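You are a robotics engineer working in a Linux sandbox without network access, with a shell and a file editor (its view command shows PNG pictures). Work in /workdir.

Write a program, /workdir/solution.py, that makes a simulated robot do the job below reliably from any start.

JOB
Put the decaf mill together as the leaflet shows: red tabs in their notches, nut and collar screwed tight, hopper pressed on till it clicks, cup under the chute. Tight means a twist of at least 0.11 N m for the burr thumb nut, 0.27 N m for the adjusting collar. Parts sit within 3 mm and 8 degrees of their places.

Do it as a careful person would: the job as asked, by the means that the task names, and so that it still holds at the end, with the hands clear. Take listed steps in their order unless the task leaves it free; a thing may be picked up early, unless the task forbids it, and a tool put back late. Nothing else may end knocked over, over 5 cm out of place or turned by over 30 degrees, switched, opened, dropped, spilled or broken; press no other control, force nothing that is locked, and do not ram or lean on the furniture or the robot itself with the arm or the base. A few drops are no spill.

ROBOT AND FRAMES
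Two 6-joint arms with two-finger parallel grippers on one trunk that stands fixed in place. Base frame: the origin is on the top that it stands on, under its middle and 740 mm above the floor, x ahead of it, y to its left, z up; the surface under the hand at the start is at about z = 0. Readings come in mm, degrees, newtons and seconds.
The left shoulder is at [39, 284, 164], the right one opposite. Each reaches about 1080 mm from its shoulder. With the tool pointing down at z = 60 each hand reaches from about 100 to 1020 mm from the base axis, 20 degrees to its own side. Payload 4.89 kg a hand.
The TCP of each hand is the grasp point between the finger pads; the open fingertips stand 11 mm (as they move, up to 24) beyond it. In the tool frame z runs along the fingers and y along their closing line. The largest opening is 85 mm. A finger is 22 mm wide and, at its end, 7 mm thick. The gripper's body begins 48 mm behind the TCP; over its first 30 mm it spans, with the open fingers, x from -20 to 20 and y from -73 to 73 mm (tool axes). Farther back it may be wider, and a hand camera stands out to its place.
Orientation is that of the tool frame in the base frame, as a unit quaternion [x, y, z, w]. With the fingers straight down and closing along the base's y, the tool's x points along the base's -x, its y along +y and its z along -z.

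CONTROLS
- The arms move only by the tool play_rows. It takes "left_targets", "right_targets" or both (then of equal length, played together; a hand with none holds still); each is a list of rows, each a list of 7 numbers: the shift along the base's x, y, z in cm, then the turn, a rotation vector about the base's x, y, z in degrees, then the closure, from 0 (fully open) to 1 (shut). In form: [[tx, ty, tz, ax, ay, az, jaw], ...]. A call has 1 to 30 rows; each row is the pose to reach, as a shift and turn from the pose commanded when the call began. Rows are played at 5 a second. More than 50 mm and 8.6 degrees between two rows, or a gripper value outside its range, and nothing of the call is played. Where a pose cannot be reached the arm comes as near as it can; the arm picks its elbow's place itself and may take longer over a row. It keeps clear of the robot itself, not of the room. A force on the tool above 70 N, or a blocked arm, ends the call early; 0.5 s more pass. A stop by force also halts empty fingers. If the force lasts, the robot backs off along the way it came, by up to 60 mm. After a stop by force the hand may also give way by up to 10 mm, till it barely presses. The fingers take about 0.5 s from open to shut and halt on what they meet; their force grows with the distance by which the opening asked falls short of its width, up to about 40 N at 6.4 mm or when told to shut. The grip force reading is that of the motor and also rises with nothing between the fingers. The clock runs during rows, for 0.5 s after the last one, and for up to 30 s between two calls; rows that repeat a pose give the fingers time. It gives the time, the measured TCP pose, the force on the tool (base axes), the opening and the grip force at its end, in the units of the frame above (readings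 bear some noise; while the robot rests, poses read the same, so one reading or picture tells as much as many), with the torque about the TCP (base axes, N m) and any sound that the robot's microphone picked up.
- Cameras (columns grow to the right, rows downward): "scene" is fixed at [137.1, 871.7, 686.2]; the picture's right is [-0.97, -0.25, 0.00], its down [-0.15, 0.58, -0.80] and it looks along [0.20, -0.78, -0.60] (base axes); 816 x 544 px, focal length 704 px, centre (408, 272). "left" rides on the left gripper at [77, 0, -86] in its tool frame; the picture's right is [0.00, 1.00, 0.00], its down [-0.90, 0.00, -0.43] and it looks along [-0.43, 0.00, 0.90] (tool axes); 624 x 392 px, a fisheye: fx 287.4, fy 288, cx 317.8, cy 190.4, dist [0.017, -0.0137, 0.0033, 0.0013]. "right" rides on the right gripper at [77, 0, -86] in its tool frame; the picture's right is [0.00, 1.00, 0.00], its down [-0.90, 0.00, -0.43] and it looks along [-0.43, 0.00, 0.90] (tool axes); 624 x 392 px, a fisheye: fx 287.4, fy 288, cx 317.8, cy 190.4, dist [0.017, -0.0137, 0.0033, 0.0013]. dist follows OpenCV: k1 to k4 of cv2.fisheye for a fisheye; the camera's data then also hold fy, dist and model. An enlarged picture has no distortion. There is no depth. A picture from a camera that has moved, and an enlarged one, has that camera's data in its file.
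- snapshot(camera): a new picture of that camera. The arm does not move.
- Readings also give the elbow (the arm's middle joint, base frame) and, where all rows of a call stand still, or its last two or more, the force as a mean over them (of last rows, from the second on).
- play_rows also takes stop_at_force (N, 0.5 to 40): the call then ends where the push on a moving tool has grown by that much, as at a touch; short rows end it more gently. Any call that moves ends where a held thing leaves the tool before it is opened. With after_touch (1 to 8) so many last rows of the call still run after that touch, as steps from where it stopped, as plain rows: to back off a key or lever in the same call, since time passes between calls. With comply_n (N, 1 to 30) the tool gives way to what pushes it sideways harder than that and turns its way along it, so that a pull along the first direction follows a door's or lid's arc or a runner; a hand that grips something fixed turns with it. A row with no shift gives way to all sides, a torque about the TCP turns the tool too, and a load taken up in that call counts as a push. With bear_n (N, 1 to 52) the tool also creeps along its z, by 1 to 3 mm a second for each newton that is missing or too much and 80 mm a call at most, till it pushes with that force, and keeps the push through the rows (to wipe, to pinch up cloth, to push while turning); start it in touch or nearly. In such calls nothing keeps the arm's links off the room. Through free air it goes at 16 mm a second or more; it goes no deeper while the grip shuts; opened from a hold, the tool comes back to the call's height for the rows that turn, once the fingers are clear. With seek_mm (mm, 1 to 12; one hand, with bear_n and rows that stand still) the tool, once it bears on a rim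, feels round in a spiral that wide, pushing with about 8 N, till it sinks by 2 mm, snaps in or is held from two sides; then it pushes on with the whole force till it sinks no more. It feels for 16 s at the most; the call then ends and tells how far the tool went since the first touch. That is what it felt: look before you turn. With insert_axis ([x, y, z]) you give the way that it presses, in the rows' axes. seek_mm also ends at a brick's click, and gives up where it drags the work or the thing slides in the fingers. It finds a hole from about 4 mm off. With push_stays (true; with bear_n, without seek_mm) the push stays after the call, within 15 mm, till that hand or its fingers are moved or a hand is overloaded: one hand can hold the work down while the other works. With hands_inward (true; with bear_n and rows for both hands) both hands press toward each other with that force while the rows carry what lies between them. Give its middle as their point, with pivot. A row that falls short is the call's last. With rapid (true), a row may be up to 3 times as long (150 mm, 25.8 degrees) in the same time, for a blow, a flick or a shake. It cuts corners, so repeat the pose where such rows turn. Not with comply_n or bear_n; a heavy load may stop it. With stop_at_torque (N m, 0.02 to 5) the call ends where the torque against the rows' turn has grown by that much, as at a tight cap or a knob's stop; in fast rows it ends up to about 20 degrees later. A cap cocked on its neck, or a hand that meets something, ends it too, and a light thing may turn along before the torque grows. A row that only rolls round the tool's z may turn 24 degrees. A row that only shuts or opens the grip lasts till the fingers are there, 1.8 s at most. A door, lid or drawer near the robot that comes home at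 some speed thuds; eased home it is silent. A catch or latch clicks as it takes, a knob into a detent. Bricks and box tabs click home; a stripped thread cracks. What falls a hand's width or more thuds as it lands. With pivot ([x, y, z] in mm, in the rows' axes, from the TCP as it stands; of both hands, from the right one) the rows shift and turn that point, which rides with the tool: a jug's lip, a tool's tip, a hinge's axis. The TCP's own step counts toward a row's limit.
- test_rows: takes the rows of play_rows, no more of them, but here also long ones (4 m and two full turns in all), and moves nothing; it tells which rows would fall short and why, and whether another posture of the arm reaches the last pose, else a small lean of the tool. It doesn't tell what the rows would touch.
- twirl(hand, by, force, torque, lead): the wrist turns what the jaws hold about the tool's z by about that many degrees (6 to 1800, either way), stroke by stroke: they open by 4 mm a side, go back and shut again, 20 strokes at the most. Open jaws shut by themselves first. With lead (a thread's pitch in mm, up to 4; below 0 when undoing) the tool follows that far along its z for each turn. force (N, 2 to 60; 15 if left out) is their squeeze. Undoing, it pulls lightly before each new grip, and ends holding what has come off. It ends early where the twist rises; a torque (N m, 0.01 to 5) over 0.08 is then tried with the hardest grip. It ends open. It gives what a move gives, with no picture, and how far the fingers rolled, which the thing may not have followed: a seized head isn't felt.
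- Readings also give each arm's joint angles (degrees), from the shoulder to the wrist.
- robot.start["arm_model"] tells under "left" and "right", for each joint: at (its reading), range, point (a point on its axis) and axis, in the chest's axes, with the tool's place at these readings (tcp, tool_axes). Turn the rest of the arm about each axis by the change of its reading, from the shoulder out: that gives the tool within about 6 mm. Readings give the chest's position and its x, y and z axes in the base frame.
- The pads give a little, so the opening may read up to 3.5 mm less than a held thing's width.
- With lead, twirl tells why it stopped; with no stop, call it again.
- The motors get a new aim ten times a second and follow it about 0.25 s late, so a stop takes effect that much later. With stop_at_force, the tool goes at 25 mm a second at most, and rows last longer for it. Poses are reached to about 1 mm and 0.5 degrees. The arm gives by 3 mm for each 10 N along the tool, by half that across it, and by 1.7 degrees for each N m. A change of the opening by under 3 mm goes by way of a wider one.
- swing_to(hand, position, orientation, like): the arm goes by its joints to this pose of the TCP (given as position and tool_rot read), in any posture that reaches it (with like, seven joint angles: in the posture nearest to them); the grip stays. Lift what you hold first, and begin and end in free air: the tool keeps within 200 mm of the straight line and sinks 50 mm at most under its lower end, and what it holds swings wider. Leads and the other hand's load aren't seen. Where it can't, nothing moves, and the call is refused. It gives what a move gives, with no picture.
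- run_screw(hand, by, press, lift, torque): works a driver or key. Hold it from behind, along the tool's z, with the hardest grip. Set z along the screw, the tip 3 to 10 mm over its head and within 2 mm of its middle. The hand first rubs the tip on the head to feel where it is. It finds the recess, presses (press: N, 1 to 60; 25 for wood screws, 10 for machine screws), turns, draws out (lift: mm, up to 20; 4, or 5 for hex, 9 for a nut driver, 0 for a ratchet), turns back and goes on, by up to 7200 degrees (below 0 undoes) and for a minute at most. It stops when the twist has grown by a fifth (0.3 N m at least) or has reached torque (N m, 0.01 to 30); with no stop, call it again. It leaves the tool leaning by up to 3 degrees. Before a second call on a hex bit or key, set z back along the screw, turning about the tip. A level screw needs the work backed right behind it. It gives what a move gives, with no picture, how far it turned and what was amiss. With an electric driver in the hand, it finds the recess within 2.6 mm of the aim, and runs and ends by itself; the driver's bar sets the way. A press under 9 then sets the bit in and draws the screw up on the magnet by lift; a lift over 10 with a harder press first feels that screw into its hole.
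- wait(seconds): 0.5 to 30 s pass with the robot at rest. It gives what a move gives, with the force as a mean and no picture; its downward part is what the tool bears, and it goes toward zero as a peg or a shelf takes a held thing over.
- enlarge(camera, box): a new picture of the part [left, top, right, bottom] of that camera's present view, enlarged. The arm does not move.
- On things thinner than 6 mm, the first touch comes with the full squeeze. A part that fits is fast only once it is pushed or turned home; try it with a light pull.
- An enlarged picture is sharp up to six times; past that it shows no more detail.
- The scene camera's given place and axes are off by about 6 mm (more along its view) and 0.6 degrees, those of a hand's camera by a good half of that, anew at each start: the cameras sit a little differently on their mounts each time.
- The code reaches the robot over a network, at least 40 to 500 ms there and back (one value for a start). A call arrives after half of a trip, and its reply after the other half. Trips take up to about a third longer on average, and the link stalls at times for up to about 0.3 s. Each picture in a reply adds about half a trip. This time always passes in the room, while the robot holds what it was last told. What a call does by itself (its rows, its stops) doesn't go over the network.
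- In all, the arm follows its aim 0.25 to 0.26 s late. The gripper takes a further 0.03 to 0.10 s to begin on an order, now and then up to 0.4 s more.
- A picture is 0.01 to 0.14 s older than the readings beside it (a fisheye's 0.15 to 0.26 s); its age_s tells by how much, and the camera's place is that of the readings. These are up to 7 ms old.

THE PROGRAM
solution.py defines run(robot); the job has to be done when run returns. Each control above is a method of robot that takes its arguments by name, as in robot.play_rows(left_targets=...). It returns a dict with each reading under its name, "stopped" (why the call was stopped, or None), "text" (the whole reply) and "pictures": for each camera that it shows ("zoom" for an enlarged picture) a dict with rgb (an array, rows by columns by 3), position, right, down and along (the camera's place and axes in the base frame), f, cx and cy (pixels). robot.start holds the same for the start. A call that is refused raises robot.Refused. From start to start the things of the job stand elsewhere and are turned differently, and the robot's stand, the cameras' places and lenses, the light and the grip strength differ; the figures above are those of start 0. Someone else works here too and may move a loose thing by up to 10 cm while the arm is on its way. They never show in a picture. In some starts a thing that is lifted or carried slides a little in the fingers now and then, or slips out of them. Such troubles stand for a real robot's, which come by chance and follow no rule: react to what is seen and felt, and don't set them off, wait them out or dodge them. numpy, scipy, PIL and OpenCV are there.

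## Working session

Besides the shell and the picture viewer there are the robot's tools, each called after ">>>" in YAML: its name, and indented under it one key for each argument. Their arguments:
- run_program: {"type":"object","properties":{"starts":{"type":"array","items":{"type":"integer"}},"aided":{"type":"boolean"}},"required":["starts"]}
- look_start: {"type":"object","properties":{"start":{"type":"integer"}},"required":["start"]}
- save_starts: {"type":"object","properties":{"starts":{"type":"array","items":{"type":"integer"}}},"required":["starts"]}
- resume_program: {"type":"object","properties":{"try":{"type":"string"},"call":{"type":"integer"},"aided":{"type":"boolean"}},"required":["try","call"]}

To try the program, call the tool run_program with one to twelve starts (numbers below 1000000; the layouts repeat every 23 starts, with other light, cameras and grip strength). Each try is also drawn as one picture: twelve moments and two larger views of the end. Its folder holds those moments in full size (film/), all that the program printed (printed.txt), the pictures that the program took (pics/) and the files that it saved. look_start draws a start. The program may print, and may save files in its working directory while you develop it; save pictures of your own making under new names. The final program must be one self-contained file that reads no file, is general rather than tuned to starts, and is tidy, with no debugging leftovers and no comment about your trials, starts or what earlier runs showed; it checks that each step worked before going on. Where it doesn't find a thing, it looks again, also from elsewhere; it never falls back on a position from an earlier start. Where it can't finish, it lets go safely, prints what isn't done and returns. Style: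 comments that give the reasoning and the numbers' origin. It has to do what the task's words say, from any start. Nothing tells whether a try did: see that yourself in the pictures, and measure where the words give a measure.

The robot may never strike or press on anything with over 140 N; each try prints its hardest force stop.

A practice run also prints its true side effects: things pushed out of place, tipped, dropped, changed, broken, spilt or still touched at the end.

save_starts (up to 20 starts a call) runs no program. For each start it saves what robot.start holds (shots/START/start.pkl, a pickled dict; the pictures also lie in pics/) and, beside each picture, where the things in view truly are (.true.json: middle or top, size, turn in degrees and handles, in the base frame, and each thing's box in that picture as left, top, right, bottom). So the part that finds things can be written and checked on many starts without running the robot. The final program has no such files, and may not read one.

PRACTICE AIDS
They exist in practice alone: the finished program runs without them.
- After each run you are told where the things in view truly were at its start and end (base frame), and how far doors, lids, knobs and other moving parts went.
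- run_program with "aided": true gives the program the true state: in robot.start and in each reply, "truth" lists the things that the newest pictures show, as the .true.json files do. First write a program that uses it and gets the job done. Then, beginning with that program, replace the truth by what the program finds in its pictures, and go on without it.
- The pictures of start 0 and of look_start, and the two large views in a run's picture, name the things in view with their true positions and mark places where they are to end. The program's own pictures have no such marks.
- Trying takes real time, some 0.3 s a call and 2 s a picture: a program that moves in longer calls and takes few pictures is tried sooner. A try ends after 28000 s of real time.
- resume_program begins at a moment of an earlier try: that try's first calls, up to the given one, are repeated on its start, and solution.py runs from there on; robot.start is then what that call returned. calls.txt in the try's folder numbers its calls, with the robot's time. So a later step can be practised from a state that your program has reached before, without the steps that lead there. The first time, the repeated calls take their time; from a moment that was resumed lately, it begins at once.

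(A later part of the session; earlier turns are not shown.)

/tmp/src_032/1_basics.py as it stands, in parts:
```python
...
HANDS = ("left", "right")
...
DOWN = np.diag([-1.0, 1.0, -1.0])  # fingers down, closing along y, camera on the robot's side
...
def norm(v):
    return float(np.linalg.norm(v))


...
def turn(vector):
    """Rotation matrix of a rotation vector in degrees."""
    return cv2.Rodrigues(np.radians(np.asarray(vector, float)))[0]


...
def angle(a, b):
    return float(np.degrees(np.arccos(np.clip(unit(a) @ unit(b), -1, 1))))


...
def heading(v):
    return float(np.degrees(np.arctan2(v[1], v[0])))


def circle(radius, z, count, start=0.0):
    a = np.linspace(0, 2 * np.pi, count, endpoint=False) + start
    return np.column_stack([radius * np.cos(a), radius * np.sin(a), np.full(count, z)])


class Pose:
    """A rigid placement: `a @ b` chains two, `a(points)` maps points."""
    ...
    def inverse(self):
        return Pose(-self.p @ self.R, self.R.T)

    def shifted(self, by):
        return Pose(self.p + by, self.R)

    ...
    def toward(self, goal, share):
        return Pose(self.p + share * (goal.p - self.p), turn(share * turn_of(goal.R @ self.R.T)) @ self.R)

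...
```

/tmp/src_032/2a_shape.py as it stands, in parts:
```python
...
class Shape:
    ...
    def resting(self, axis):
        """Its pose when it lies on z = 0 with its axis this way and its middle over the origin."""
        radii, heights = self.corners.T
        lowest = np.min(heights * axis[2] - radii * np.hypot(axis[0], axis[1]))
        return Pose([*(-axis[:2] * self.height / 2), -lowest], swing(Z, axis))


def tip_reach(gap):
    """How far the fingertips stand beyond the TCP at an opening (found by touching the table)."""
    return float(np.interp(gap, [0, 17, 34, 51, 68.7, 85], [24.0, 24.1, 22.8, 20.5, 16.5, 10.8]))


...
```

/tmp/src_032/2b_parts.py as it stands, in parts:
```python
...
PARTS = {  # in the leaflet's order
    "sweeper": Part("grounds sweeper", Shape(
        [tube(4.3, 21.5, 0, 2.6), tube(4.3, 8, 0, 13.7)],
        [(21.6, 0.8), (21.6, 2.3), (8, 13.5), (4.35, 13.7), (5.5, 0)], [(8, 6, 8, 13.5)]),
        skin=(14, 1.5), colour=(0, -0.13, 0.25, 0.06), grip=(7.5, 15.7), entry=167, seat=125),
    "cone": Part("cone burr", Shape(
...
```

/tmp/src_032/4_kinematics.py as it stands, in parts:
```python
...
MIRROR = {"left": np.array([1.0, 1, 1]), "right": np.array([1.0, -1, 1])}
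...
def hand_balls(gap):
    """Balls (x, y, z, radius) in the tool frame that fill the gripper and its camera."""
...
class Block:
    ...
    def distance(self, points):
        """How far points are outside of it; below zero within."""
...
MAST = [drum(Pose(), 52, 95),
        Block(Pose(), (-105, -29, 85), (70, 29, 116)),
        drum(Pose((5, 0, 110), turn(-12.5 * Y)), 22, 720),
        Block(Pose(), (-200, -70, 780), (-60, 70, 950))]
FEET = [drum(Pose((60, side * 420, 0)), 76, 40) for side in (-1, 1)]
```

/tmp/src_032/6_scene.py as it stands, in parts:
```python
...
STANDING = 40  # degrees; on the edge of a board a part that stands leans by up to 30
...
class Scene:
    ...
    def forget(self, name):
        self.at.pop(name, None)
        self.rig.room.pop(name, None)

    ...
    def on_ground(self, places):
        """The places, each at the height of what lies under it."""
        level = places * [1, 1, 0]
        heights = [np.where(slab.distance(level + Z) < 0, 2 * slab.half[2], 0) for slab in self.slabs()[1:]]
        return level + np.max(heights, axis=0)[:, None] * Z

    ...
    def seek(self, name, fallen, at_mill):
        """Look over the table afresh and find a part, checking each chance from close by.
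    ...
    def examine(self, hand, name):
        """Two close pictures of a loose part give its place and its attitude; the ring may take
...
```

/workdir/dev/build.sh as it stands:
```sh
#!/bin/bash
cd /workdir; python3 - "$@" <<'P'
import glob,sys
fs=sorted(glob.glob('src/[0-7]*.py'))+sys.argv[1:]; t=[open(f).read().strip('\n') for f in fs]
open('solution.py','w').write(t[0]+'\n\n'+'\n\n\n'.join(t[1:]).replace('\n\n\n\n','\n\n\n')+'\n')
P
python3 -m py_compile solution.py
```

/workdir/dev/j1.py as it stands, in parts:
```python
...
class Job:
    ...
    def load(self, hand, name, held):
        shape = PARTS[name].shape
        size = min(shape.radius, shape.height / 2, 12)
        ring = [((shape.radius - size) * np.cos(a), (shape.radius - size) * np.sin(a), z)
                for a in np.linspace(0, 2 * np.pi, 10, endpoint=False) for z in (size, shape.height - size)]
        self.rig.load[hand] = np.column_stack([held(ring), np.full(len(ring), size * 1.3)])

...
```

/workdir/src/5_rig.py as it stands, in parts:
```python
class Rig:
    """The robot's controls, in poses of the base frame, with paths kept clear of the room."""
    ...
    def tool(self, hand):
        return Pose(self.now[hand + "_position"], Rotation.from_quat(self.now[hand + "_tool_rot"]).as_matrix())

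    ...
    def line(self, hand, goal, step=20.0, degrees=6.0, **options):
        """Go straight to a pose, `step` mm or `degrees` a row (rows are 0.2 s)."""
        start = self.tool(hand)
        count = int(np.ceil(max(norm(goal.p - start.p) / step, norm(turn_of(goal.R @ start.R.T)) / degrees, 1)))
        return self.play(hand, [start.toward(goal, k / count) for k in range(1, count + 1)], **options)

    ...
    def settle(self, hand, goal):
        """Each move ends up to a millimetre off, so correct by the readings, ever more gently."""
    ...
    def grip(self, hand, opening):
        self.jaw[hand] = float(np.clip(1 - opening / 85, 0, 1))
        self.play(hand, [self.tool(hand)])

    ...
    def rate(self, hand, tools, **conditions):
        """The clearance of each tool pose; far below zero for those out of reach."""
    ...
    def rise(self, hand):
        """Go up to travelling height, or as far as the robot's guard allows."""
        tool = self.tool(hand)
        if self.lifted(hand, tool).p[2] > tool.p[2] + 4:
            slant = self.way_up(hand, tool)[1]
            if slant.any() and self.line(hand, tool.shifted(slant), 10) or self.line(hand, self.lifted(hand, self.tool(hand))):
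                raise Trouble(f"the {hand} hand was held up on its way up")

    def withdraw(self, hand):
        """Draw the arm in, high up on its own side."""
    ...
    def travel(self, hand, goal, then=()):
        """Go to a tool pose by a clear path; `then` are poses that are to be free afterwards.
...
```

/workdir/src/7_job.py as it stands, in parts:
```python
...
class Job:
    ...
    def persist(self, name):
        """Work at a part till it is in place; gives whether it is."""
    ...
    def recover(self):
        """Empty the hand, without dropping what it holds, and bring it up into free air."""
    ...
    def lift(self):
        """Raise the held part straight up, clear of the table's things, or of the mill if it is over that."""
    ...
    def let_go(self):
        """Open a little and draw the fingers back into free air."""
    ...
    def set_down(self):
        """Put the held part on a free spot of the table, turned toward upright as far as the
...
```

```bash
cd /workdir; cat > dev/corner.py <<'P'

# practice: parts are first pushed against something, then the job has to get at them
CORN={}
def dirn(b): return np.array([np.cos(np.radians(b)),np.sin(np.radians(b)),0])
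def corner(job,name,lying,kinds):
    rig,sc,rng=job.rig,job.scene,CORN['rng']; part=PARTS[name]; r=part.shape.radius; TR['part']=name
    if name not in sc.at: sc.seek(name,False,False)
    while angle(job.take(name).axis,Z)>STANDING: job.lift(); job.set_down()
    job.lift(); hand=job.hand; s=MIRROR[hand][1]; held=rig.held[hand][1]
    for k in range(900):
        kind=kinds[min(k//150,len(kinds)-1)]
        if kind=='mast': n=dirn(rng.uniform(-45,45)); p=48*n
        elif kind=='foot': m=np.array([1,rng.choice([-1,1]),1]); n=dirn(rng.uniform(10,110))*m; p=np.array([60,-420,0])*m+74*n
        elif kind=='wall': n=-X; p=np.array([sc.leaflet.p[0]+208,rng.uniform(-400,100),0])
        elif kind=='side': y=rng.choice([-1,1]); n=y*sc.mill.R[:,1]; p=sc.mill((rng.uniform(-25,20),y*(51 if lying and r>25 else 54.5),0))
        elif kind=='back': n=-sc.mill.R[:,0]; p=sc.mill((-56 if lying and r>25 else -60,rng.uniform(-20,20),0))
        spot=sc.on_ground((p+n*(r+rng.uniform(45,75)))[None])[0]
        if min(b.distance(spot+5*Z) for b in MAST+FEET+sum(rig.room.values(),[]))<part.shape.span+14: continue
        if min([b.distance(p+n*r+5*Z) for q in sc.at for b in rig.room[q]])<part.shape.span+8: continue
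        if lying:
            R=turn((heading(n)+rng.choice([90,-90]))*Z)@DOWN@turn(58*Y); goal=Pose(spot+part.shape.resting(R@held.axis).p-R@held.p,R)
        else: goal=Pose(spot,turn(rng.uniform(0,360)*Z))@held.inverse()
        lean=45 if kind in('mast','foot') else 32; gap=min(r*1.1,40)
        R=turn((heading(n))*Z)@DOWN@turn(lean*Y); low=np.array([-11*np.sign(R[2,0]),0,tip_reach(gap)])
        track=np.linspace(p+n*2*r,spot+n*(r+45),12); h=sc.on_ground(np.vstack([track+d for d in circle(25,0,6)]))[:,2].clip(0,8).max()+(r*.7 if lying and r>20 else 1.8)
        a,b=[Pose(q*[1,1,0]+h*Z-R@low,R) for q in (spot+n*(r+35),p+n*(2*r-4))]
        rm=rig.rate(hand,[goal,goal.shifted(50*Z),goal.shifted(110*Z)],partner=False,floor=-20,carried=hand_balls(min(part.width+8,85))).min()
        rp=rig.rate(hand,[a,a.shifted(50*Z),a.shifted(110*Z),a.toward(b,.5),b.shifted(16*n)],partner=False,floor=-20,carried=hand_balls(gap)).min()
        if rm>6 and rp>2: break
    else: log('##### no corner',name); job.set_down(); return
    log('##### CORNER',name,kind,p,n*100,'lying',lying)
    rig.travel(hand,goal.shifted(16*Z),[goal,a,b]); rig.line(hand,goal.shifted(-8*Z),2,stop_at_force=3); job.let_go()
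    rig.travel(hand,a.shifted(110*Z),[a,b]); rig.grip(hand,gap); rig.line(hand,a,stop_at_force=4)
    with contextlib.suppress(Trouble): rig.settle(hand,a)
    rig.line(hand,b,4,stop_at_force=2.5); rig.line(hand,a.shifted(15*Z)); rig.rise(hand)
def run_corner(self):
    rig,sc=self.rig,self.scene; rng=CORN['rng']=np.random.default_rng(int(abs(rig.tool('left').p[0])*10))
    plan=min(PLANS,key=lambda pl:norm(rig.tool('left').p[:2]-pl[0]))[1]; log('##### plan',plan)
    for name,lying,kinds in plan:
        self.failed=[]
        try: corner(self,name,lying,kinds.split()+['mast','foot','wall'])
        except Trouble as e: log('##### cornering failed',e); self.recover()
        sc.forget(name); self.unsure=True
        CORN['handled']=True; ok=self.persist(name); log('##### RESULT',name,ok); print(name,kinds,ok)
        if not ok: break
    for h in HANDS: rig.withdraw(h)
Job.run=run_corner
_mount2=Job.mount
def mount2(self,name):
    self.handled=True
    if name in('hopper','ring','cup') and not self.unsure and name in self.scene.at and angle(self.scene.at[name].axis,Z)<STANDING:
        self.scene.examine(self.hand,name)
        if angle(self.scene.at[name].axis,Z)<STANDING: return True
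    return _mount2(self,name)
Job.mount=mount2
_take=Job.take
def take(self,name):
    t=TR['truth'].get(name); log('##### lies',name,t and (t['centre'],t['tilt']),'seen tilt %.0f'%angle(self.scene.at[name].axis,Z)); return _take(self,name)
Job.take=take
_wu=Rig.way_up
def wu(self,hand,tool,**c):
    r=_wu(self,hand,tool,**c)
    if not c and (r[1].any() or r[0]<1): log('##### way_up',round(r[0],1),r[1])
    return r
Rig.way_up=wu
P
python3 - <<'P'
import pickle,numpy as np,glob,json
for s in range(23):
    try: d=pickle.load(open(f'/workdir/shots/{s}/start.pkl','rb'))
    except Exception as e: print(s,e); continue
    T={}
    for f in glob.glob(f'/workdir/shots/{s}/pics/*.true.json'):
        j=json.load(open(f)); j=j if isinstance(j,list) else j.get('things',j)
        for t in j: T[t['name']]=t
    print(s,d['left_position'][:2],{k.split()[-1]:[round(x) for x in (T[k].get('centre') or T[k].get('middle'))[:2]] for k in ('decaf mill','grounds sweeper','cone burr','burr thumb nut','small hopper') if k in T})
P
```

```text
0 [601.3, 199.0] {'mill': [324, 3], 'sweeper': [179, 43], 'burr': [475, -1], 'nut': [346, 317], 'hopper': [480, -249]}
1 [525.1, 197.7] {'mill': [269, -50], 'sweeper': [151, 279], 'burr': [370, 165], 'nut': [431, -66], 'hopper': [436, -327]}
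2 [471.8, 54.5] {'mill': [345, -38], 'sweeper': [398, 263], 'burr': [146, 75], 'nut': [368, 184], 'hopper': [441, -160]}
3 [534.2, 171.3] {'mill': [308, -30], 'sweeper': [230, 97], 'burr': [447, -27], 'nut': [443, -96], 'hopper': [435, -299]}
4 [478.2, 293.6] {'mill': [531, -10], 'sweeper': [289, 61], 'burr': [389, 290], 'nut': [227, -83], 'hopper': [427, -287]}
5 [539.1, 331.9] {'mill': [340, 10], 'sweeper': [208, 170], 'burr': [418, 116], 'nut': [255, 233], 'hopper': [456, -295]}
6 [564.4, 342.7] {'mill': [207, 10], 'sweeper': [59, 275], 'burr': [352, 241], 'nut': [211, 300], 'hopper': [260, -258]}
7 [494.6, 264.6] {'mill': [340, 10], 'sweeper': [268, 100], 'burr': [142, 222], 'nut': [144, 288], 'hopper': [450, -239]}
8 [505.7, 317.5] {'mill': [240, 10], 'sweeper': [76, 90], 'burr': [42, 172], 'nut': [179, 145], 'hopper': [388, -251]}
9 [650.3, 341.1] {'mill': [331, 19], 'sweeper': [210, -118], 'burr': [278, 182], 'nut': [459, 127], 'hopper': [407, -294]}
10 [456.6, 129.9] {'mill': [340, -22], 'sweeper': [198, -36], 'burr': [394, 286], 'nut': [185, -168], 'hopper': [374, -202]}
11 [552.7, 323.3] {'mill': [328, -43], 'sweeper': [468, -27], 'burr': [287, 137], 'nut': [323, 303], 'hopper': [461, -172]}
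12 [550.3, 402.9] {'mill': [274, -3], 'sweeper': [149, 299], 'burr': [252, 199], 'nut': [102, 53], 'hopper': [328, -314]}
13 [489.4, 274.5] {'mill': [460, -66], 'sweeper': [138, -189], 'burr': [424, 251], 'nut': [383, 32], 'hopper': [551, -316]}
14 [519.2, 212.1] {'mill': [350, 0], 'sweeper': [141, 50], 'burr': [323, 204], 'nut': [307, 101], 'hopper': [153, -36]}
15 [584.0, 462.7] {'mill': [289, 46], 'sweeper': [312, 159], 'burr': [387, 355], 'nut': [464, 49], 'hopper': [313, -216]}
16 [504.8, 245.0] {'mill': [337, -44], 'sweeper': [123, -19], 'burr': [348, 177], 'nut': [184, 319], 'hopper': [495, -4]}
17 [553.8, 296.8] {'mill': [286, 1], 'sweeper': [95, -44], 'burr': [266, 338], 'nut': [307, 206], 'hopper': [366, -297]}
18 [591.8, 342.7] {'mill': [331, 29], 'sweeper': [425, 338], 'burr': [245, 236], 'nut': [306, 127], 'hopper': [342, -189]}
19 [560.1, 273.3] {'mill': [300, 48], 'sweeper': [197, 306], 'burr': [136, 288], 'hopper': [338, -329]}
20 [578.2, 452.9] {'mill': [336, 5], 'sweeper': [238, 108], 'burr': [228, 320], 'nut': [404, 365], 'hopper': [326, -221]}
21 [527.4, 191.2] {'mill': [340, 10], 'sweeper': [330, 269], 'burr': [446, 126], 'nut': [402, 398], 'hopper': [517, 1]}
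22 [489.2, 274.7] {'mill': [345, 47], 'sweeper': [409, 339], 'burr': [394, 155], 'nut': [438, 233], 'hopper': [178, 2]}
```

```bash
cd /workdir; cat > /tmp/plans.py <<'P'

PLANS=[((478.2,293.6),[('sweeper',0,'mast'),('cone',0,'foot'),('nut',0,'mast')]),
((539.1,331.9),[('sweeper',0,'side back'),('cone',0,'mast'),('nut',0,'foot')]),
((494.6,264.6),[('sweeper',0,'foot'),('cone',0,'side back'),('nut',0,'wall')]),
((552.7,323.3),[('sweeper',0,'wall'),('cone',0,'back'),('nut',1,'mast')]),
((489.4,274.5),[('hopper',1,'back side'),('hopper',1,'mast'),('cup',1,'foot')]),
((591.8,342.7),[('hopper',1,'side back'),('ring',1,'mast'),('hopper',1,'foot')]),
((578.2,452.9),[('hopper',1,'wall'),('cup',1,'mast'),('ring',1,'side back')]),
((650.3,341.1),[('hopper',1,'back side'),('cup',1,'side back'),('ring',1,'foot')])]
P
dev/build.sh dev/trace.py dev/corner.py /tmp/plans.py; df -h /workdir | tail -1; free -m
```

```text
/dev/vda        252G  3.4G   78G   5% /
               total        used        free      shared  buff/cache   available
Mem:            3984         363        3463          13         391        3621
Swap:              0           0           0
```

>>> run_program:
  starts: [4,5,7,11,13,18,20,9]
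  aided: true

```text
start 4: the program ran to its end; ended at 802 s after 358 calls; force stops 0; side effects: none; picture: runs/034_start4/film.png
truly, at the start (base frame, mm): decaf mill middle [531.0, -10.0, 84.0], turned 97.0 degrees; grounds sweeper middle [289.0, 61.0, 7.0], turned -2.0 degrees; cone burr middle [389.0, 290.0, 17.0], turned -31.0 degrees; ring burr middle [406.0, 143.0, 26.0], turned 94.0 degrees; hopper seal middle [477.0, -138.0, 10.0], turned -66.0 degrees; small hopper lid middle [293.0, -356.0, 14.0], turned -34.0 degrees; grounds cup middle [299.0, -41.0, 28.0], turned 15.0 degrees; burr thumb nut middle [227.0, -83.0, 7.0], turned 14.0 degrees; adjusting collar middle [265.0, 158.0, 17.0], turned -133.0 degrees; small hopper middle [427.0, -287.0, 44.0], turned -53.0 degrees; mill leaflet middle [594.0, 360.0, 133.0], turned -90.0 degrees; mill fittings board middle [340.0, -204.0, 4.0], turned -89.0 degrees; mill parts board middle [345.0, 226.0, 4.0], turned -91.0 degrees
truly, at the end (base frame, mm): decaf mill middle [531.0, -10.0, 84.0], turned 97.0 degrees; grounds sweeper middle [497.0, -14.0, 132.0], turned -126.0 degrees; cone burr middle [497.0, -15.0, 148.0], turned -111.0 degrees; ring burr middle [406.0, 143.0, 26.0], turned 94.0 degrees; hopper seal middle [477.0, -138.0, 10.0], turned -66.0 degrees; small hopper lid middle [293.0, -356.0, 14.0], turned -34.0 degrees; grounds cup middle [299.0, -41.0, 28.0], turned 15.0 degrees; burr thumb nut middle [497.0, -14.0, 164.0], turned 25.0 degrees; adjusting collar middle [265.0, 158.0, 17.0], turned -133.0 degrees; small hopper middle [427.0, -287.0, 44.0], turned -53.0 degrees; mill leaflet middle [594.0, 360.0, 133.0], turned -90.0 degrees; mill parts board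 middle [345.0, 226.0, 4.0], turned -91.0 degrees; mill fittings board middle [340.0, -204.0, 4.0], turned -89.0 degrees
sweeper mast True
cone foot True
nut mast True

start 5: the program ran to its end; ended at 789 s after 365 calls; force stops 0; side effects: none; picture: runs/034_start5/film.png
truly, at the start (base frame, mm): decaf mill middle [340.0, 10.0, 84.0], turned -90.0 degrees; grounds sweeper middle [208.0, 170.0, 13.0], turned -170.0 degrees; cone burr middle [418.0, 116.0, 15.0], turned -14.0 degrees; ring burr middle [293.0, 290.0, 26.0], turned -89.0 degrees; hopper seal middle [191.0, 6.0, 5.0], turned 49.0 degrees; small hopper lid middle [246.0, -252.0, 22.0], turned -39.0 degrees; grounds cup middle [495.0, -16.0, 28.0], turned -67.0 degrees; burr thumb nut middle [255.0, 233.0, 15.0], turned -8.0 degrees; adjusting collar middle [441.0, 227.0, 17.0], turned -12.0 degrees; small hopper middle [456.0, -295.0, 44.0], turned 101.0 degrees; mill leaflet middle [604.0, 289.0, 133.0], turned -90.0 degrees; mill parts board middle [338.0, 223.0, 4.0], turned -88.0 degrees; mill fittings board middle [348.0, -203.0, 4.0], turned -95.0 degrees
truly, at the end (base frame, mm): decaf mill middle [340.0, 10.0, 84.0], turned -90.0 degrees; grounds sweeper middle [374.0, 10.0, 132.0], turned 120.0 degrees; cone burr middle [374.0, 10.0, 148.0], turned 158.0 degrees; ring burr middle [293.0, 290.0, 26.0], turned -88.0 degrees; hopper seal middle [191.0, 6.0, 5.0], turned 49.0 degrees; small hopper lid middle [246.0, -252.0, 22.0], turned -39.0 degrees; grounds cup middle [495.0, -16.0, 28.0], turned -67.0 degrees; burr thumb nut middle [374.0, 10.0, 164.0], turned -79.0 degrees; adjusting collar middle [441.0, 227.0, 17.0], turned -12.0 degrees; small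 hopper middle [456.0, -295.0, 44.0], turned 101.0 degrees; mill leaflet middle [604.0, 289.0, 133.0], turned -90.0 degrees; mill parts board middle [338.0, 223.0, 4.0], turned -88.0 degrees; mill fittings board middle [348.0, -203.0, 4.0], turned -95.0 degrees
sweeper side back True
cone mast True
nut foot True

start 7: the program ran to its end; ended at 872 s after 399 calls; force stops 0; side effects: none; picture: runs/034_start7/film.png
truly, at the start (base frame, mm): decaf mill middle [340.0, 10.0, 84.0], turned -90.0 degrees; grounds sweeper middle [268.0, 100.0, 15.0], turned 93.0 degrees; cone burr middle [142.0, 222.0, 9.0], turned 155.0 degrees; ring burr middle [346.0, 144.0, 26.0], turned -169.0 degrees; hopper seal middle [196.0, -280.0, 9.0], turned 6.0 degrees; small hopper lid middle [296.0, -299.0, 22.0], turned 76.0 degrees; grounds cup middle [497.0, -36.0, 28.0], turned 38.0 degrees; burr thumb nut middle [144.0, 288.0, 7.0], turned -168.0 degrees; adjusting collar middle [243.0, 378.0, 9.0], turned 92.0 degrees; small hopper middle [450.0, -239.0, 44.0], turned 38.0 degrees; mill leaflet middle [612.0, 345.0, 133.0], turned -90.0 degrees; mill fittings board middle [340.0, -200.0, 4.0], turned -90.0 degrees; mill parts board middle [339.0, 204.0, 4.0], turned -90.0 degrees
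truly, at the end (base frame, mm): decaf mill middle [340.0, 10.0, 84.0], turned -90.0 degrees; grounds sweeper middle [374.0, 10.0, 132.0], turned 53.0 degrees; cone burr middle [374.0, 10.0, 148.0], turned -179.0 degrees; ring burr middle [346.0, 144.0, 26.0], turned -169.0 degrees; hopper seal middle [196.0, -280.0, 9.0], turned 6.0 degrees; small hopper lid middle [296.0, -299.0, 22.0], turned 76.0 degrees; grounds cup middle [497.0, -36.0, 28.0], turned 38.0 degrees; burr thumb nut middle [374.0, 10.0, 164.0], turned 167.0 degrees; adjusting collar middle [243.0, 378.0, 9.0], turned 92.0 degrees; small hopper middle [450.0, -239.0, 44.0], turned 38.0 degrees; mill leaflet middle [612.0, 345.0, 133.0], turned -90.0 degrees; mill parts board middle [339.0, 204.0, 4.0], turned -90.0 degrees; mill fittings board middle [340.0, -200.0, 4.0], turned -90.0 degrees
sweeper foot True
cone burr: it slipped out of the fingers
cone side back True
nut wall True

start 11: the program ran to its end; ended at 1021 s after 487 calls; force stops 0; side effects: none; picture: runs/034_start11/film.png
truly, at the start (base frame, mm): decaf mill middle [328.0, -43.0, 84.0], turned -88.0 degrees; grounds sweeper middle [468.0, -27.0, 7.0], turned -102.0 degrees; cone burr middle [287.0, 137.0, 17.0], turned -18.0 degrees; ring burr middle [356.0, 187.0, 26.0], turned -16.0 degrees; hopper seal middle [166.0, -63.0, 5.0], turned -92.0 degrees; small hopper lid middle [276.0, -366.0, 20.0], turned 122.0 degrees; grounds cup middle [232.0, 69.0, 36.0], turned -21.0 degrees; burr thumb nut middle [323.0, 303.0, 7.0], turned 58.0 degrees; adjusting collar middle [155.0, 166.0, 9.0], turned 33.0 degrees; small hopper middle [461.0, -172.0, 44.0], turned 55.0 degrees; mill leaflet middle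 [600.0, 258.0, 133.0], turned -88.0 degrees; mill fittings board middle [340.0, -250.0, 4.0], turned -90.0 degrees
truly, at the end (base frame, mm): decaf mill middle [328.0, -44.0, 84.0], turned -88.0 degrees; grounds sweeper middle [362.0, -43.0, 132.0], turned -110.0 degrees; cone burr middle [362.0, -43.0, 148.0], turned 111.0 degrees; ring burr middle [356.0, 187.0, 26.0], turned -16.0 degrees; hopper seal middle [166.0, -63.0, 5.0], turned -92.0 degrees; small hopper lid middle [276.0, -366.0, 20.0], turned 122.0 degrees; grounds cup middle [232.0, 69.0, 36.0], turned -21.0 degrees; burr thumb nut middle [362.0, -43.0, 164.0], turned 42.0 degrees; adjusting collar middle [155.0, 166.0, 9.0], turned 33.0 degrees; small hopper middle [461.0, -172.0, 44.0], turned 55.0 degrees; mill leaflet middle [600.0, 258.0, 133.0], turned -88.0 degrees; mill fittings board middle [340.0, -250.0, 4.0], turned -90.0 degrees; mill parts board middle [340.0, 170.0, 4.0], turned -90.0 degrees
sweeper wall True
cone back True
burr thumb nut: the left arm did not get where it was sent (None)
nut mast True

start 13: the program ran to its end; ended at 1082 s after 531 calls; force stops 0; side effects: none; picture: runs/034_start13/film.png
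truly, at the start (base frame, mm): decaf mill middle [460.0, -66.0, 84.0], turned 88.0 degrees; grounds sweeper middle [138.0, -189.0, 7.0], turned 80.0 degrees; cone burr middle [424.0, 251.0, 17.0], turned -40.0 degrees; ring burr middle [333.0, 323.0, 18.0], turned -97.0 degrees; hopper seal middle [166.0, 0.0, 5.0], turned 55.0 degrees; small hopper lid middle [356.0, -255.0, 22.0], turned -101.0 degrees; grounds cup middle [177.0, -98.0, 28.0], turned 175.0 degrees; burr thumb nut middle [383.0, 32.0, 7.0], turned -2.0 degrees; adjusting collar middle [291.0, 114.0, 17.0], turned -28.0 degrees; small hopper middle [551.0, -316.0, 36.0], turned 144.0 degrees; mill leaflet middle [614.0, 218.0, 133.0], turned -91.0 degrees; mill parts board middle [331.0, 172.0, 4.0], turned -88.0 degrees; mill fittings board middle [333.0, -259.0, 4.0], turned -92.0 degrees
truly, at the end (base frame, mm): decaf mill middle [460.0, -66.0, 84.0], turned 88.0 degrees; grounds sweeper middle [138.0, -189.0, 7.0], turned 80.0 degrees; cone burr middle [428.0, 251.0, 17.0], turned -40.0 degrees; ring burr middle [333.0, 323.0, 18.0], turned -97.0 degrees; hopper seal middle [166.0, 0.0, 5.0], turned 55.0 degrees; small hopper lid middle [356.0, -255.0, 22.0], turned -101.0 degrees; grounds cup middle [508.0, -68.0, 42.0], turned -168.0 degrees; burr thumb nut middle [383.0, 32.0, 7.0], turned -2.0 degrees; adjusting collar middle [294.0, 114.0, 17.0], turned -29.0 degrees; small hopper middle [129.0, 173.0, 36.0], turned -112.0 degrees; mill fittings board middle [333.0, -259.0, 4.0], turned -92.0 degrees; mill leaflet middle [614.0, 218.0, 133.0], turned -91.0 degrees; mill parts board middle [335.0, 172.0, 4.0], turned -88.0 degrees
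small hopper: it slipped out of the fingers
hopper back side True
small hopper: it slipped out of the fingers
hopper mast True
grounds cup: the grounds cup is not where it was
cup foot True

start 18: the program ran to its end; ended at 779 s after 390 calls; force stops 0; side effects: none; picture: runs/034_start18/film.png
truly, at the start (base frame, mm): decaf mill middle [331.0, 29.0, 84.0], turned -81.0 degrees; grounds sweeper middle [425.0, 338.0, 12.0], turned -149.0 degrees; cone burr middle [245.0, 236.0, 17.0], turned 162.0 degrees; ring burr middle [214.0, 336.0, 22.0], turned -133.0 degrees; hopper seal middle [455.0, -155.0, 13.0], turned 179.0 degrees; small hopper lid middle [216.0, -271.0, 21.0], turned -40.0 degrees; grounds cup middle [133.0, -116.0, 28.0], turned -172.0 degrees; burr thumb nut middle [306.0, 127.0, 15.0], turned 110.0 degrees; adjusting collar middle [428.0, 170.0, 17.0], turned -139.0 degrees; small hopper middle [342.0, -189.0, 44.0], turned -154.0 degrees; mill leaflet middle [589.0, 282.0, 133.0], turned -88.0 degrees; mill fittings board middle [344.0, -193.0, 4.0], turned -90.0 degrees
truly, at the end (base frame, mm): decaf mill middle [331.0, 29.0, 84.0], turned -81.0 degrees; grounds sweeper middle [425.0, 338.0, 12.0], turned -149.0 degrees; cone burr middle [245.0, 236.0, 17.0], turned 162.0 degrees; ring burr middle [364.0, 35.0, 149.0], turned -81.0 degrees; hopper seal middle [455.0, -155.0, 13.0], turned 179.0 degrees; small hopper lid middle [216.0, -271.0, 21.0], turned -40.0 degrees; grounds cup middle [133.0, -116.0, 28.0], turned -172.0 degrees; burr thumb nut middle [306.0, 127.0, 15.0], turned 110.0 degrees; adjusting collar middle [428.0, 170.0, 17.0], turned -139.0 degrees; small hopper middle [126.0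, 145.0, 36.0], turned 67.0 degrees; mill leaflet middle [589.0, 282.0, 133.0], turned -88.0 degrees; mill parts board middle [340.0, 220.0, 4.0], turned -90.0 degrees; mill fittings board middle [344.0, -193.0, 4.0], turned -90.0 degrees
hopper side back True
ring mast True
hopper foot True

start 20: the program ran to its end; ended at 990 s after 483 calls; force stops 0; side effects: none; picture: runs/034_start20/film.png
truly, at the start (base frame, mm): decaf mill middle [336.0, 5.0, 84.0], turned -91.0 degrees; grounds sweeper middle [238.0, 108.0, 13.0], turned 93.0 degrees; cone burr middle [228.0, 320.0, 17.0], turned -60.0 degrees; ring burr middle [186.0, 13.0, 18.0], turned -156.0 degrees; hopper seal middle [162.0, 140.0, 5.0], turned 80.0 degrees; small hopper lid middle [170.0, -242.0, 18.0], turned 71.0 degrees; grounds cup middle [451.0, -167.0, 36.0], turned -94.0 degrees; burr thumb nut middle [404.0, 365.0, 7.0], turned -24.0 degrees; adjusting collar middle [302.0, 243.0, 17.0], turned 111.0 degrees; small hopper middle [326.0, -221.0, 44.0], turned -88.0 degrees; mill leaflet middle [621.0, 323.0, 133.0], turned -90.0 degrees
truly, at the end (base frame, mm): decaf mill middle [336.0, 5.0, 84.0], turned -91.0 degrees; grounds sweeper middle [238.0, 108.0, 13.0], turned 93.0 degrees; cone burr middle [228.0, 320.0, 17.0], turned -60.0 degrees; ring burr middle [186.0, 13.0, 18.0], turned -156.0 degrees; hopper seal middle [162.0, 140.0, 5.0], turned 80.0 degrees; small hopper lid middle [170.0, -242.0, 18.0], turned 71.0 degrees; grounds cup middle [451.0, -167.0, 36.0], turned -94.0 degrees; burr thumb nut middle [404.0, 365.0, 7.0], turned -24.0 degrees; adjusting collar middle [302.0, 243.0, 17.0], turned 111.0 degrees; small hopper middle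 [700.0, 7.0, 36.0], turned -158.0 degrees; mill parts board middle [340.0, 220.0, 4.0], turned -90.0 degrees; mill leaflet middle [621.0, 323.0, 133.0], turned -90.0 degrees; mill fittings board middle [332.0, -197.0, 4.0], turned -97.0 degrees
small hopper: the small hopper is nowhere to be seen
small hopper: the small hopper is nowhere to be seen
small hopper: the small hopper is nowhere to be seen
hopper wall False

start 9: the program ran to its end; ended at 630 s after 338 calls; force stops 0; side effects: none; picture: runs/034_start9/film.png
truly, at the start (base frame, mm): decaf mill middle [331.0, 19.0, 84.0], turned -94.0 degrees; grounds sweeper middle [210.0, -118.0, 14.0], turned -169.0 degrees; cone burr middle [278.0, 182.0, 17.0], turned -7.0 degrees; ring burr middle [279.0, 350.0, 22.0], turned 113.0 degrees; hopper seal middle [182.0, -9.0, 5.0], turned -74.0 degrees; small hopper lid middle [297.0, -109.0, 22.0], turned 98.0 degrees; grounds cup middle [202.0, -288.0, 33.0], turned -164.0 degrees; burr thumb nut middle [459.0, 127.0, 15.0], turned -114.0 degrees; adjusting collar middle [154.0, 208.0, 9.0], turned 166.0 degrees; small hopper middle [407.0, -294.0, 44.0], turned -61.0 degrees; mill leaflet middle [602.0, 327.0, 133.0], turned -90.0 degrees; mill fittings board middle [340.0, -200.0, 4.0], turned -90.0 degrees
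truly, at the end (base frame, mm): decaf mill middle [331.0, 19.0, 84.0], turned -94.0 degrees; grounds sweeper middle [210.0, -118.0, 14.0], turned -169.0 degrees; cone burr middle [278.0, 182.0, 17.0], turned -7.0 degrees; ring burr middle [365.0, 17.0, 149.0], turned 87.0 degrees; hopper seal middle [182.0, -9.0, 5.0], turned -74.0 degrees; small hopper lid middle [297.0, -109.0, 22.0], turned 98.0 degrees; grounds cup middle [284.0, 22.0, 42.0], turned 72.0 degrees; burr thumb nut middle [459.0, 127.0, 15.0], turned -114.0 degrees; adjusting collar middle [154.0, 208.0, 9.0], turned 166.0 degrees; small hopper middle [513.0, -357.0, 36.0], turned 135.0 degrees; mill leaflet middle [602.0, 327.0, 133.0], turned -90.0 degrees; mill parts board middle [340.0, 220.0, 4.0], turned -90.0 degrees; mill fittings board middle [340.0, -200.0, 4.0], turned -90.0 degrees
hopper back side True
cup side back True
ring foot True
```

```bash
cd /workdir; for s in 4 5 7 11; do echo "== $s"; grep -E "#####|= (left|right) local|Trouble|> set_down|reach, appr" runs/034_start$s/log.txt | sed -E 's/ +/ /g; s/array//g; s/\[[0-9.]+s\]//; s/##### //' | awk '{k=$0; sub(/^ *[0-9]+ [0-9.]+ /,"",k); if(k!=p) print; p=k}' | cut -c1-130; done
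```

```text
== 4
 0 0.0 plan [('sweeper', 0, 'mast'), ('cone', 0, 'foot'), ('nut', 0, 'mast')]
 66 102.5 lies sweeper ([289.0, 61.0, 7.0], 0) seen tilt 0
 66 102.5 = left local [ 0. 0. 31.6] lean 0 merit 1.1 
 72 112.4 = left local [ 0. 0. 31.6] lean 0 merit 6.1 
 86 133.3 CORNER sweeper mast [41.2 24.7 0. ] [85.7 51.5 0. ] lying 0
 123 216.9 lies sweeper ([68.0, 43.0, 7.0], 0) seen tilt 0
 123 216.9 = left local [ 4.3 4.3 33.9] lean 28 merit -7.8 
 129 226.8 = left local [ 4.3 4.3 33.9] lean 28 merit -2.8 
 141 245.1 way_up 20.2 [31.9 31.7 35. ]
 162 277.2 RESULT sweeper True
 162 277.2 lies cone ([389.0, 290.0, 17.0], 0) seen tilt 0
 162 277.2 = left local [ 0. 0. 26.3] lean 0 merit 2.0 
 168 287.4 = left local [ 0. 0. 26.3] lean 0 merit 7.0 
 181 308.4 CORNER cone foot [ 101.9 -359. 0. ] [56.7 82.4 0. ] lying 0
 220 418.7 lies cone ([146.0, -296.0, 9.0], 0) seen tilt 0
 220 418.7 = left local [ 0. 0. 26.3] lean 0 merit -2.0 
 227 434.1 = left local [ 0. 0. 26.3] lean 0 merit 3.0 
 258 480.5 RESULT cone True
 258 480.5 lies nut ([227.0, -83.0, 7.0], 0) seen tilt 0
 258 480.5 = right local [ 0. 0. 27.5] lean 0 merit 1.4 
 264 492.1 = right local [ 0. 0. 27.5] lean 0 merit 6.4 
 278 511.0 CORNER nut mast [ 40.6 -25.7 0. ] [ 84.5 -53.5 0. ] lying 0
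 315 587.2 lies nut ([103.0, -65.0, 7.0], 0) seen tilt 0
 315 587.2 = right local [ 0. 0. 27.5] lean 0 merit 1.1 
 321 598.1 = right local [ 0. 0. 27.5] lean 0 merit 6.1 
 356 796.0 RESULT nut True
== 5
 0 0.0 plan [('sweeper', 0, 'side back'), ('cone', 0, 'mast'), ('nut', 0, 'foot')]
 66 98.0 lies sweeper ([208.0, 170.0, 13.0], 18) seen tilt 19
 66 98.0 = right local [ 0. 0. 31.6] lean 0 merit -1.9 
 74 112.1 = right local [ 0. 0. 31.6] lean 0 merit 3.1 
 88 130.0 CORNER sweeper side [392.3 -44.3 0. ] [ 0.3 -100. 0. ] lying 0
 124 208.9 lies sweeper ([393.0, -110.0, 15.0], 0) seen tilt 0
 124 208.9 = right local [ 0. 0. 31.6] lean 0 merit 1.6 
 130 218.6 = right local [ 0. 0. 31.6] lean 0 merit 6.6 
 161 261.7 RESULT sweeper True
 161 261.7 lies cone ([418.0, 116.0, 15.0], 29) seen tilt 30
 161 261.7 = left local [-5.6 9.6 27.6] lean 42 merit -9.7 
 168 275.8 = left local [-5.6 9.6 27.6] lean 42 merit -4.7 
 181 298.7 CORNER cone mast [ 40.8 -25.3 0. ] [ 84.9 -52.8 0. ] lying 0
 219 384.6 lies cone ([96.0, -59.0, 9.0], 0) seen tilt 0
 219 384.6 = right local [ 0. 0. 26.3] lean 0 merit 1.1 
 225 396.2 = right local [ 0. 0. 26.3] lean 0 merit 6.1 
 258 442.9 RESULT cone True
 258 442.9 lies nut ([255.0, 233.0, 15.0], 0) seen tilt 0
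 258 442.9 = left local [ 0. 0. 27.5] lean 0 merit 2.0 
 264 453.1 = left local [ 0. 0. 27.5] lean 0 merit 7.0 
 276 472.6 CORNER nut foot [ 132.8 -406.6 0. ] [98.3 18.1 0. ] lying 0
 314 561.8 lies nut ([197.0, -395.0, 7.0], 0) seen tilt 0
 314 561.8 = left local [ 0. 0. 27.5] lean 0 merit -2.0 
 321 577.6 = left local [ 0. 0. 27.5] lean 0 merit 3.0 
 324 582.8 = left local [ 2.5 4.3 27.5] lean 0 merit -0.3 
 363 782.0 RESULT nut True
== 7
 0 0.0 plan [('sweeper', 0, 'foot'), ('cone', 0, 'side back'), ('nut', 0, 'wall')]
 67 107.3 lies sweeper ([268.0, 100.0, 15.0], 0) seen tilt 0
 67 107.3 = left local [ 0. 0. 31.6] lean 0 merit 1.5 
 73 117.7 = left local [ 0. 0. 31.6] lean 0 merit 6.5 
 85 137.0 CORNER sweeper mast [39.5 27.2 0. ] [82.4 56.7 0. ] lying 0
 122 221.4 lies sweeper ([112.0, 77.0, 7.0], 0) seen tilt 0
 122 221.4 = left local [ 0. 0. 31.6] lean 0 merit 1.3 
 128 231.7 = left local [ 0. 0. 31.6] lean 0 merit 6.3 
 159 278.9 RESULT sweeper True
 159 278.9 lies cone ([142.0, 222.0, 9.0], 0) seen tilt 10
 159 278.9 = right local [ 0. 0. 26.3] lean 0 merit -2.0 
 166 295.3 = right local [ 0. 0. 26.3] lean 0 merit 3.0 
 179 317.2 CORNER cone side [358.3 -44.7 0. ] [ 0.2 -100. 0. ] lying 0
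 215 400.2 lies cone ([358.0, -116.0, 17.0], 0) seen tilt 0
 215 400.2 = right local [ 0. 0. 26.3] lean 0 merit 1.6 
 221 410.6 = right local [ 0. 0. 26.3] lean 0 merit 6.6 
 234 432.1 !! Trouble it slipped out of the fingers
 252 466.4 lies cone ([399.0, -25.0, 134.0], 0) seen tilt 0
 252 466.4 = left local [ 0. 0. 26.3] lean 0 merit -0.5 
 260 481.4 = left local [ 0. 0. 26.3] lean 0 merit 4.5 
 289 528.5 RESULT cone True
 289 528.5 lies nut ([144.0, 288.0, 7.0], 0) seen tilt 20
 289 528.5 = left local [ 0. 0. 27.5] lean 0 merit 2.0 
 295 539.3 = right local [ 0. 0. 27.5] lean 0 merit -2.0 
 303 555.6 = right local [ 0. 0. 27.5] lean 0 merit 3.0 
 318 576.3 CORNER nut mast [ 39.2 -27.8 0. ] [ 81.6 -57.8 0. ] lying 0
 354 655.2 lies nut ([105.0, -75.0, 7.0], 0) seen tilt 0
 354 655.2 = right local [ 0. 0. 27.5] lean 0 merit 1.3 
 360 665.7 = right local [ 0. 0. 27.5] lean 0 merit 6.3 
 397 866.9 RESULT nut True
== 11
 0 0.0 plan [('sweeper', 0, 'wall'), ('cone', 0, 'back'), ('nut', 1, 'mast')]
 68 102.1 lies sweeper ([468.0, -27.0, 7.0], 0) seen tilt 0
 68 102.1 = right local [ 0. -0. 33.5] lean 14 merit -5.3 
 75 115.6 = right local [ 0. -0. 33.5] lean 14 merit -0.3 
 88 133.3 CORNER sweeper wall [712. -51.7 0. ] [-100. -0. -0.] lying 0
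 124 213.8 lies sweeper ([623.0, -51.0, 7.0], 0) seen tilt 0
 124 213.8 = right local [ 0. 0. 31.6] lean 0 merit 0.9 
 130 222.2 = right local [ 0. 0. 31.6] lean 0 merit 5.9 
 163 266.0 RESULT sweeper True
 163 266.0 lies cone ([287.0, 137.0, 17.0], 0) seen tilt 0
 163 266.0 = left local [ 0. 0. 26.3] lean 0 merit 1.8 
 169 276.3 = left local [ 0. 0. 26.3] lean 0 merit 6.8 
 181 296.3 CORNER cone mast [ 36.9 -30.7 0. ] [ 76.8 -64. 0. ] lying 0
 218 378.6 lies cone ([91.0, -75.0, 9.0], 0) seen tilt 0
 218 378.6 = right local [ 0. 0. 26.3] lean 0 merit 1.3 
 224 389.8 = right local [ 0. 0. 26.3] lean 0 merit 6.3 
 253 434.4 RESULT cone True
 253 434.4 lies nut ([323.0, 303.0, 7.0], 180) seen tilt 10
 253 434.4 = left local [ 0. 0. 27.5] lean 0 merit 2.0 
 259 444.4 = left local [ 7.2 6.8 -12.8] lean 152 merit 5.7 
 271 465.8 > set_down
 277 483.1 lies nut ([258.0, 242.0, 17.0], 89) seen tilt 90
 277 483.1 = left local [-11.4 -14.7 15. ] lean 63 merit 0.8 
 284 494.6 = left local [-12.2 -15.8 11.6] lean 73 merit 4.7 
 297 513.4 > set_down
 303 531.2 lies nut ([262.0, 316.0, 7.0], 0) seen tilt 0
 303 531.2 = right local [ 0. 0. 27.5] lean 0 merit -2.0 
 311 545.0 = right local [ 0. 0. 27.5] lean 0 merit 3.0 
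 322 562.8 CORNER nut mast [34.4 33.5 0. ] [71.7 69.7 0. ] lying 1
 364 651.3 lies nut ([49.0, 50.0, 9.0], 89) seen tilt 88
 364 651.3 = left local [20.9 -0.5 7.3] lean 90 merit -73.5 
 370 660.8 = left local [20.9 -0.5 7.3] lean 90 merit -69.1 
 383 679.7 . play_ l 6 p [51.2 54.1 51.5] F [-1.2 -1.1 0.1] gap 14.3 left hand out of reach, approached as far as the arm can: row
 383 679.7 > set_down
 384 680.5 . play_ l 5 p [51.2 54.1 51.5] F [-0.9 0.1 0.2] gap 14.3 left hand out of reach, approached as far as the arm can: row 
 386 684.1 . play_ l 11 p [51.2 54.1 51.5] F [ 0. -0.3 -0.3] gap 14.3 left hand out of reach, approached as far as the arm can: ro
 386 684.1 !! Trouble the left arm did not get where it was sent (None)
 389 688.2 > set_down
 419 753.0 lies nut ([120.0, -208.0, 9.0], 89) seen tilt 89
 419 753.0 = right local [15.5 -6.1 18. ] lean 53 merit 1.8 
 425 761.2 = right local [15.7 -4.6 18.4] lean 52 merit 6.9 
 437 781.1 > set_down
 443 797.4 lies nut ([119.0, -209.0, 7.0], 0) seen tilt 0
 443 797.4 = left local [ 0. 0. 27.5] lean 0 merit -2.6 
 450 811.9 = left local [ 0. 0. 27.5] lean 0 merit 2.4 
 485 1010.7 RESULT nut True
```

```bash
cd /workdir; for s in 13 18 20 9; do echo "== $s"; grep -E "#####|Trouble|> set_down|reach, appr|MOVED" runs/034_start$s/log.txt | grep -v "not where it was" | sed -E 's/ +/ /g; s/array//g; s/\[[0-9.]+s\]//; s/##### //' | awk '{k=$0; sub(/^ *[0-9]+ [0-9.]+ /,"",k); if(k!=p) print; p=k}' | cut -c1-130; done
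```

```text
== 13
 0 0.0 plan [('hopper', 1, 'back side'), ('hopper', 1, 'mast'), ('cup', 1, 'foot')]
 66 105.0 lies hopper ([551.0, -316.0, 36.0], 0) seen tilt 0
 86 140.6 CORNER hopper back [370.5 -47.2 0. ] [-100. 2.8 -0. ] lying 1
 123 240.1 lies hopper ([323.0, -44.0, 36.0], 70) seen tilt 70
 144 273.1 !! Trouble it slipped out of the fingers
 175 340.3 lies hopper ([327.0, -18.0, 37.0], 69) seen tilt 69
 198 381.2 > set_down
 204 395.7 lies hopper ([116.0, 162.0, 37.0], 69) seen tilt 90
 225 435.0 > set_down
 238 462.8 RESULT hopper True
 238 462.8 lies hopper ([116.0, 185.0, 36.0], 0) seen tilt 0
 259 502.6 CORNER hopper mast [35.2 32.6 0. ] [73.3 68. 0. ] lying 1
 297 595.6 lies hopper ([75.0, 76.0, 36.0], 70) seen tilt 70
 317 630.3 way_up 7.0 [43.1 12.8 35. ]
 319 633.8 > set_down
 321 642.2 !! Trouble it slipped out of the fingers
 347 699.9 lies hopper ([181.0, 185.0, 36.0], 70) seen tilt 70
 368 735.7 > set_down
 380 759.1 RESULT hopper True
 380 759.1 lies cup ([177.0, -98.0, 28.0], 0) seen tilt 0
 400 798.3 CORNER cup foot [ 128. -390.8 0. ] [91.9 39.5 0. ] lying 1
 402 809.1 cornering failed it slipped out of the fingers
 427 867.0 lies cup ([234.0, -444.0, 27.0], 90) seen tilt 89
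 451 915.9 > set_down
 489 1005.2 lies cup ([508.0, -361.0, 28.0], 0) seen tilt 0
 529 1074.1 RESULT cup True
== 18
 0 0.0 plan [('hopper', 1, 'side back'), ('ring', 1, 'mast'), ('hopper', 1, 'foot')]
 66 105.1 lies hopper ([342.0, -189.0, 44.0], 0) seen tilt 0
 85 139.6 CORNER hopper side [355.3 -18.6 0. ] [ 15.2 -98.8 0. ] lying 1
 121 232.7 lies hopper ([363.0, -60.0, 36.0], 70) seen tilt 70
 137 259.2 way_up 8.0 [ 8.2 -44.2 35. ]
 139 262.7 > set_down
 145 276.9 lies hopper ([527.0, -311.0, 37.0], 69) seen tilt 90
 167 311.7 > set_down
 179 336.6 RESULT hopper True
 179 336.6 lies ring ([214.0, 336.0, 22.0], 13) seen tilt 10
 200 377.0 CORNER ring mast [41.1 24.8 0. ] [85.7 51.6 0. ] lying 1
 237 464.0 lies ring ([53.0, 49.0, 18.0], 0) seen tilt 0
 254 491.7 way_up 11.4 [33.2 30.4 35. ]
 275 522.8 RESULT ring True
 275 522.8 lies hopper ([545.0, -322.0, 36.0], 0) seen tilt 0
 292 556.2 CORNER hopper foot [ 87. 351.1 0. ] [ 36.5 -93.1 0. ] lying 1
 331 659.2 lies hopper ([112.0, 285.0, 36.0], 70) seen tilt 70
 349 693.3 > set_down
 355 707.4 lies hopper ([108.0, 132.0, 37.0], 69) seen tilt 90
 376 745.2 > set_down
 388 770.7 RESULT hopper True
== 20
 0 0.0 plan [('hopper', 1, 'wall'), ('cup', 1, 'mast'), ('ring', 1, 'side back')]
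 66 92.7 lies hopper ([326.0, -221.0, 44.0], 0) seen tilt 0
 88 124.5 CORNER hopper wall [736. -1. 0.] [-100. -0. -0.] lying 1
 232 447.4 !! Trouble the small hopper is nowhere to be seen
 481 984.5 RESULT hopper False
== 9
 0 0.0 plan [('hopper', 1, 'back side'), ('cup', 1, 'side back'), ('ring', 1, 'foot')]
 66 99.6 lies hopper ([407.0, -294.0, 44.0], 0) seen tilt 0
 86 133.1 CORNER hopper side [361.1 67.6 0. ] [ 6.4 99.8 -0. ] lying 1
 87 136.5 cornering failed it slipped out of the fingers
 111 192.8 lies hopper ([468.0, -318.0, 39.0], 80) seen tilt 79
 130 225.2 > set_down
 142 249.8 RESULT hopper True
 142 249.8 lies cup ([202.0, -288.0, 33.0], 15) seen tilt 10
 163 295.7 CORNER cup side [353.2 68.2 0. ] [ 6.4 99.8 -0. ] lying 1
 203 391.9 lies cup ([381.0, 101.0, 33.0], 14) seen tilt 14
 240 449.9 RESULT cup True
 240 449.9 lies ring ([280.0, 350.0, 22.0], 9) seen tilt 0
 261 483.3 CORNER ring foot [ 125.1 -384.9 0. ] [88. 47.5 0. ] lying 1
 298 560.4 lies ring ([202.0, -347.0, 18.0], 0) seen tilt 0
 336 621.3 RESULT ring True
```

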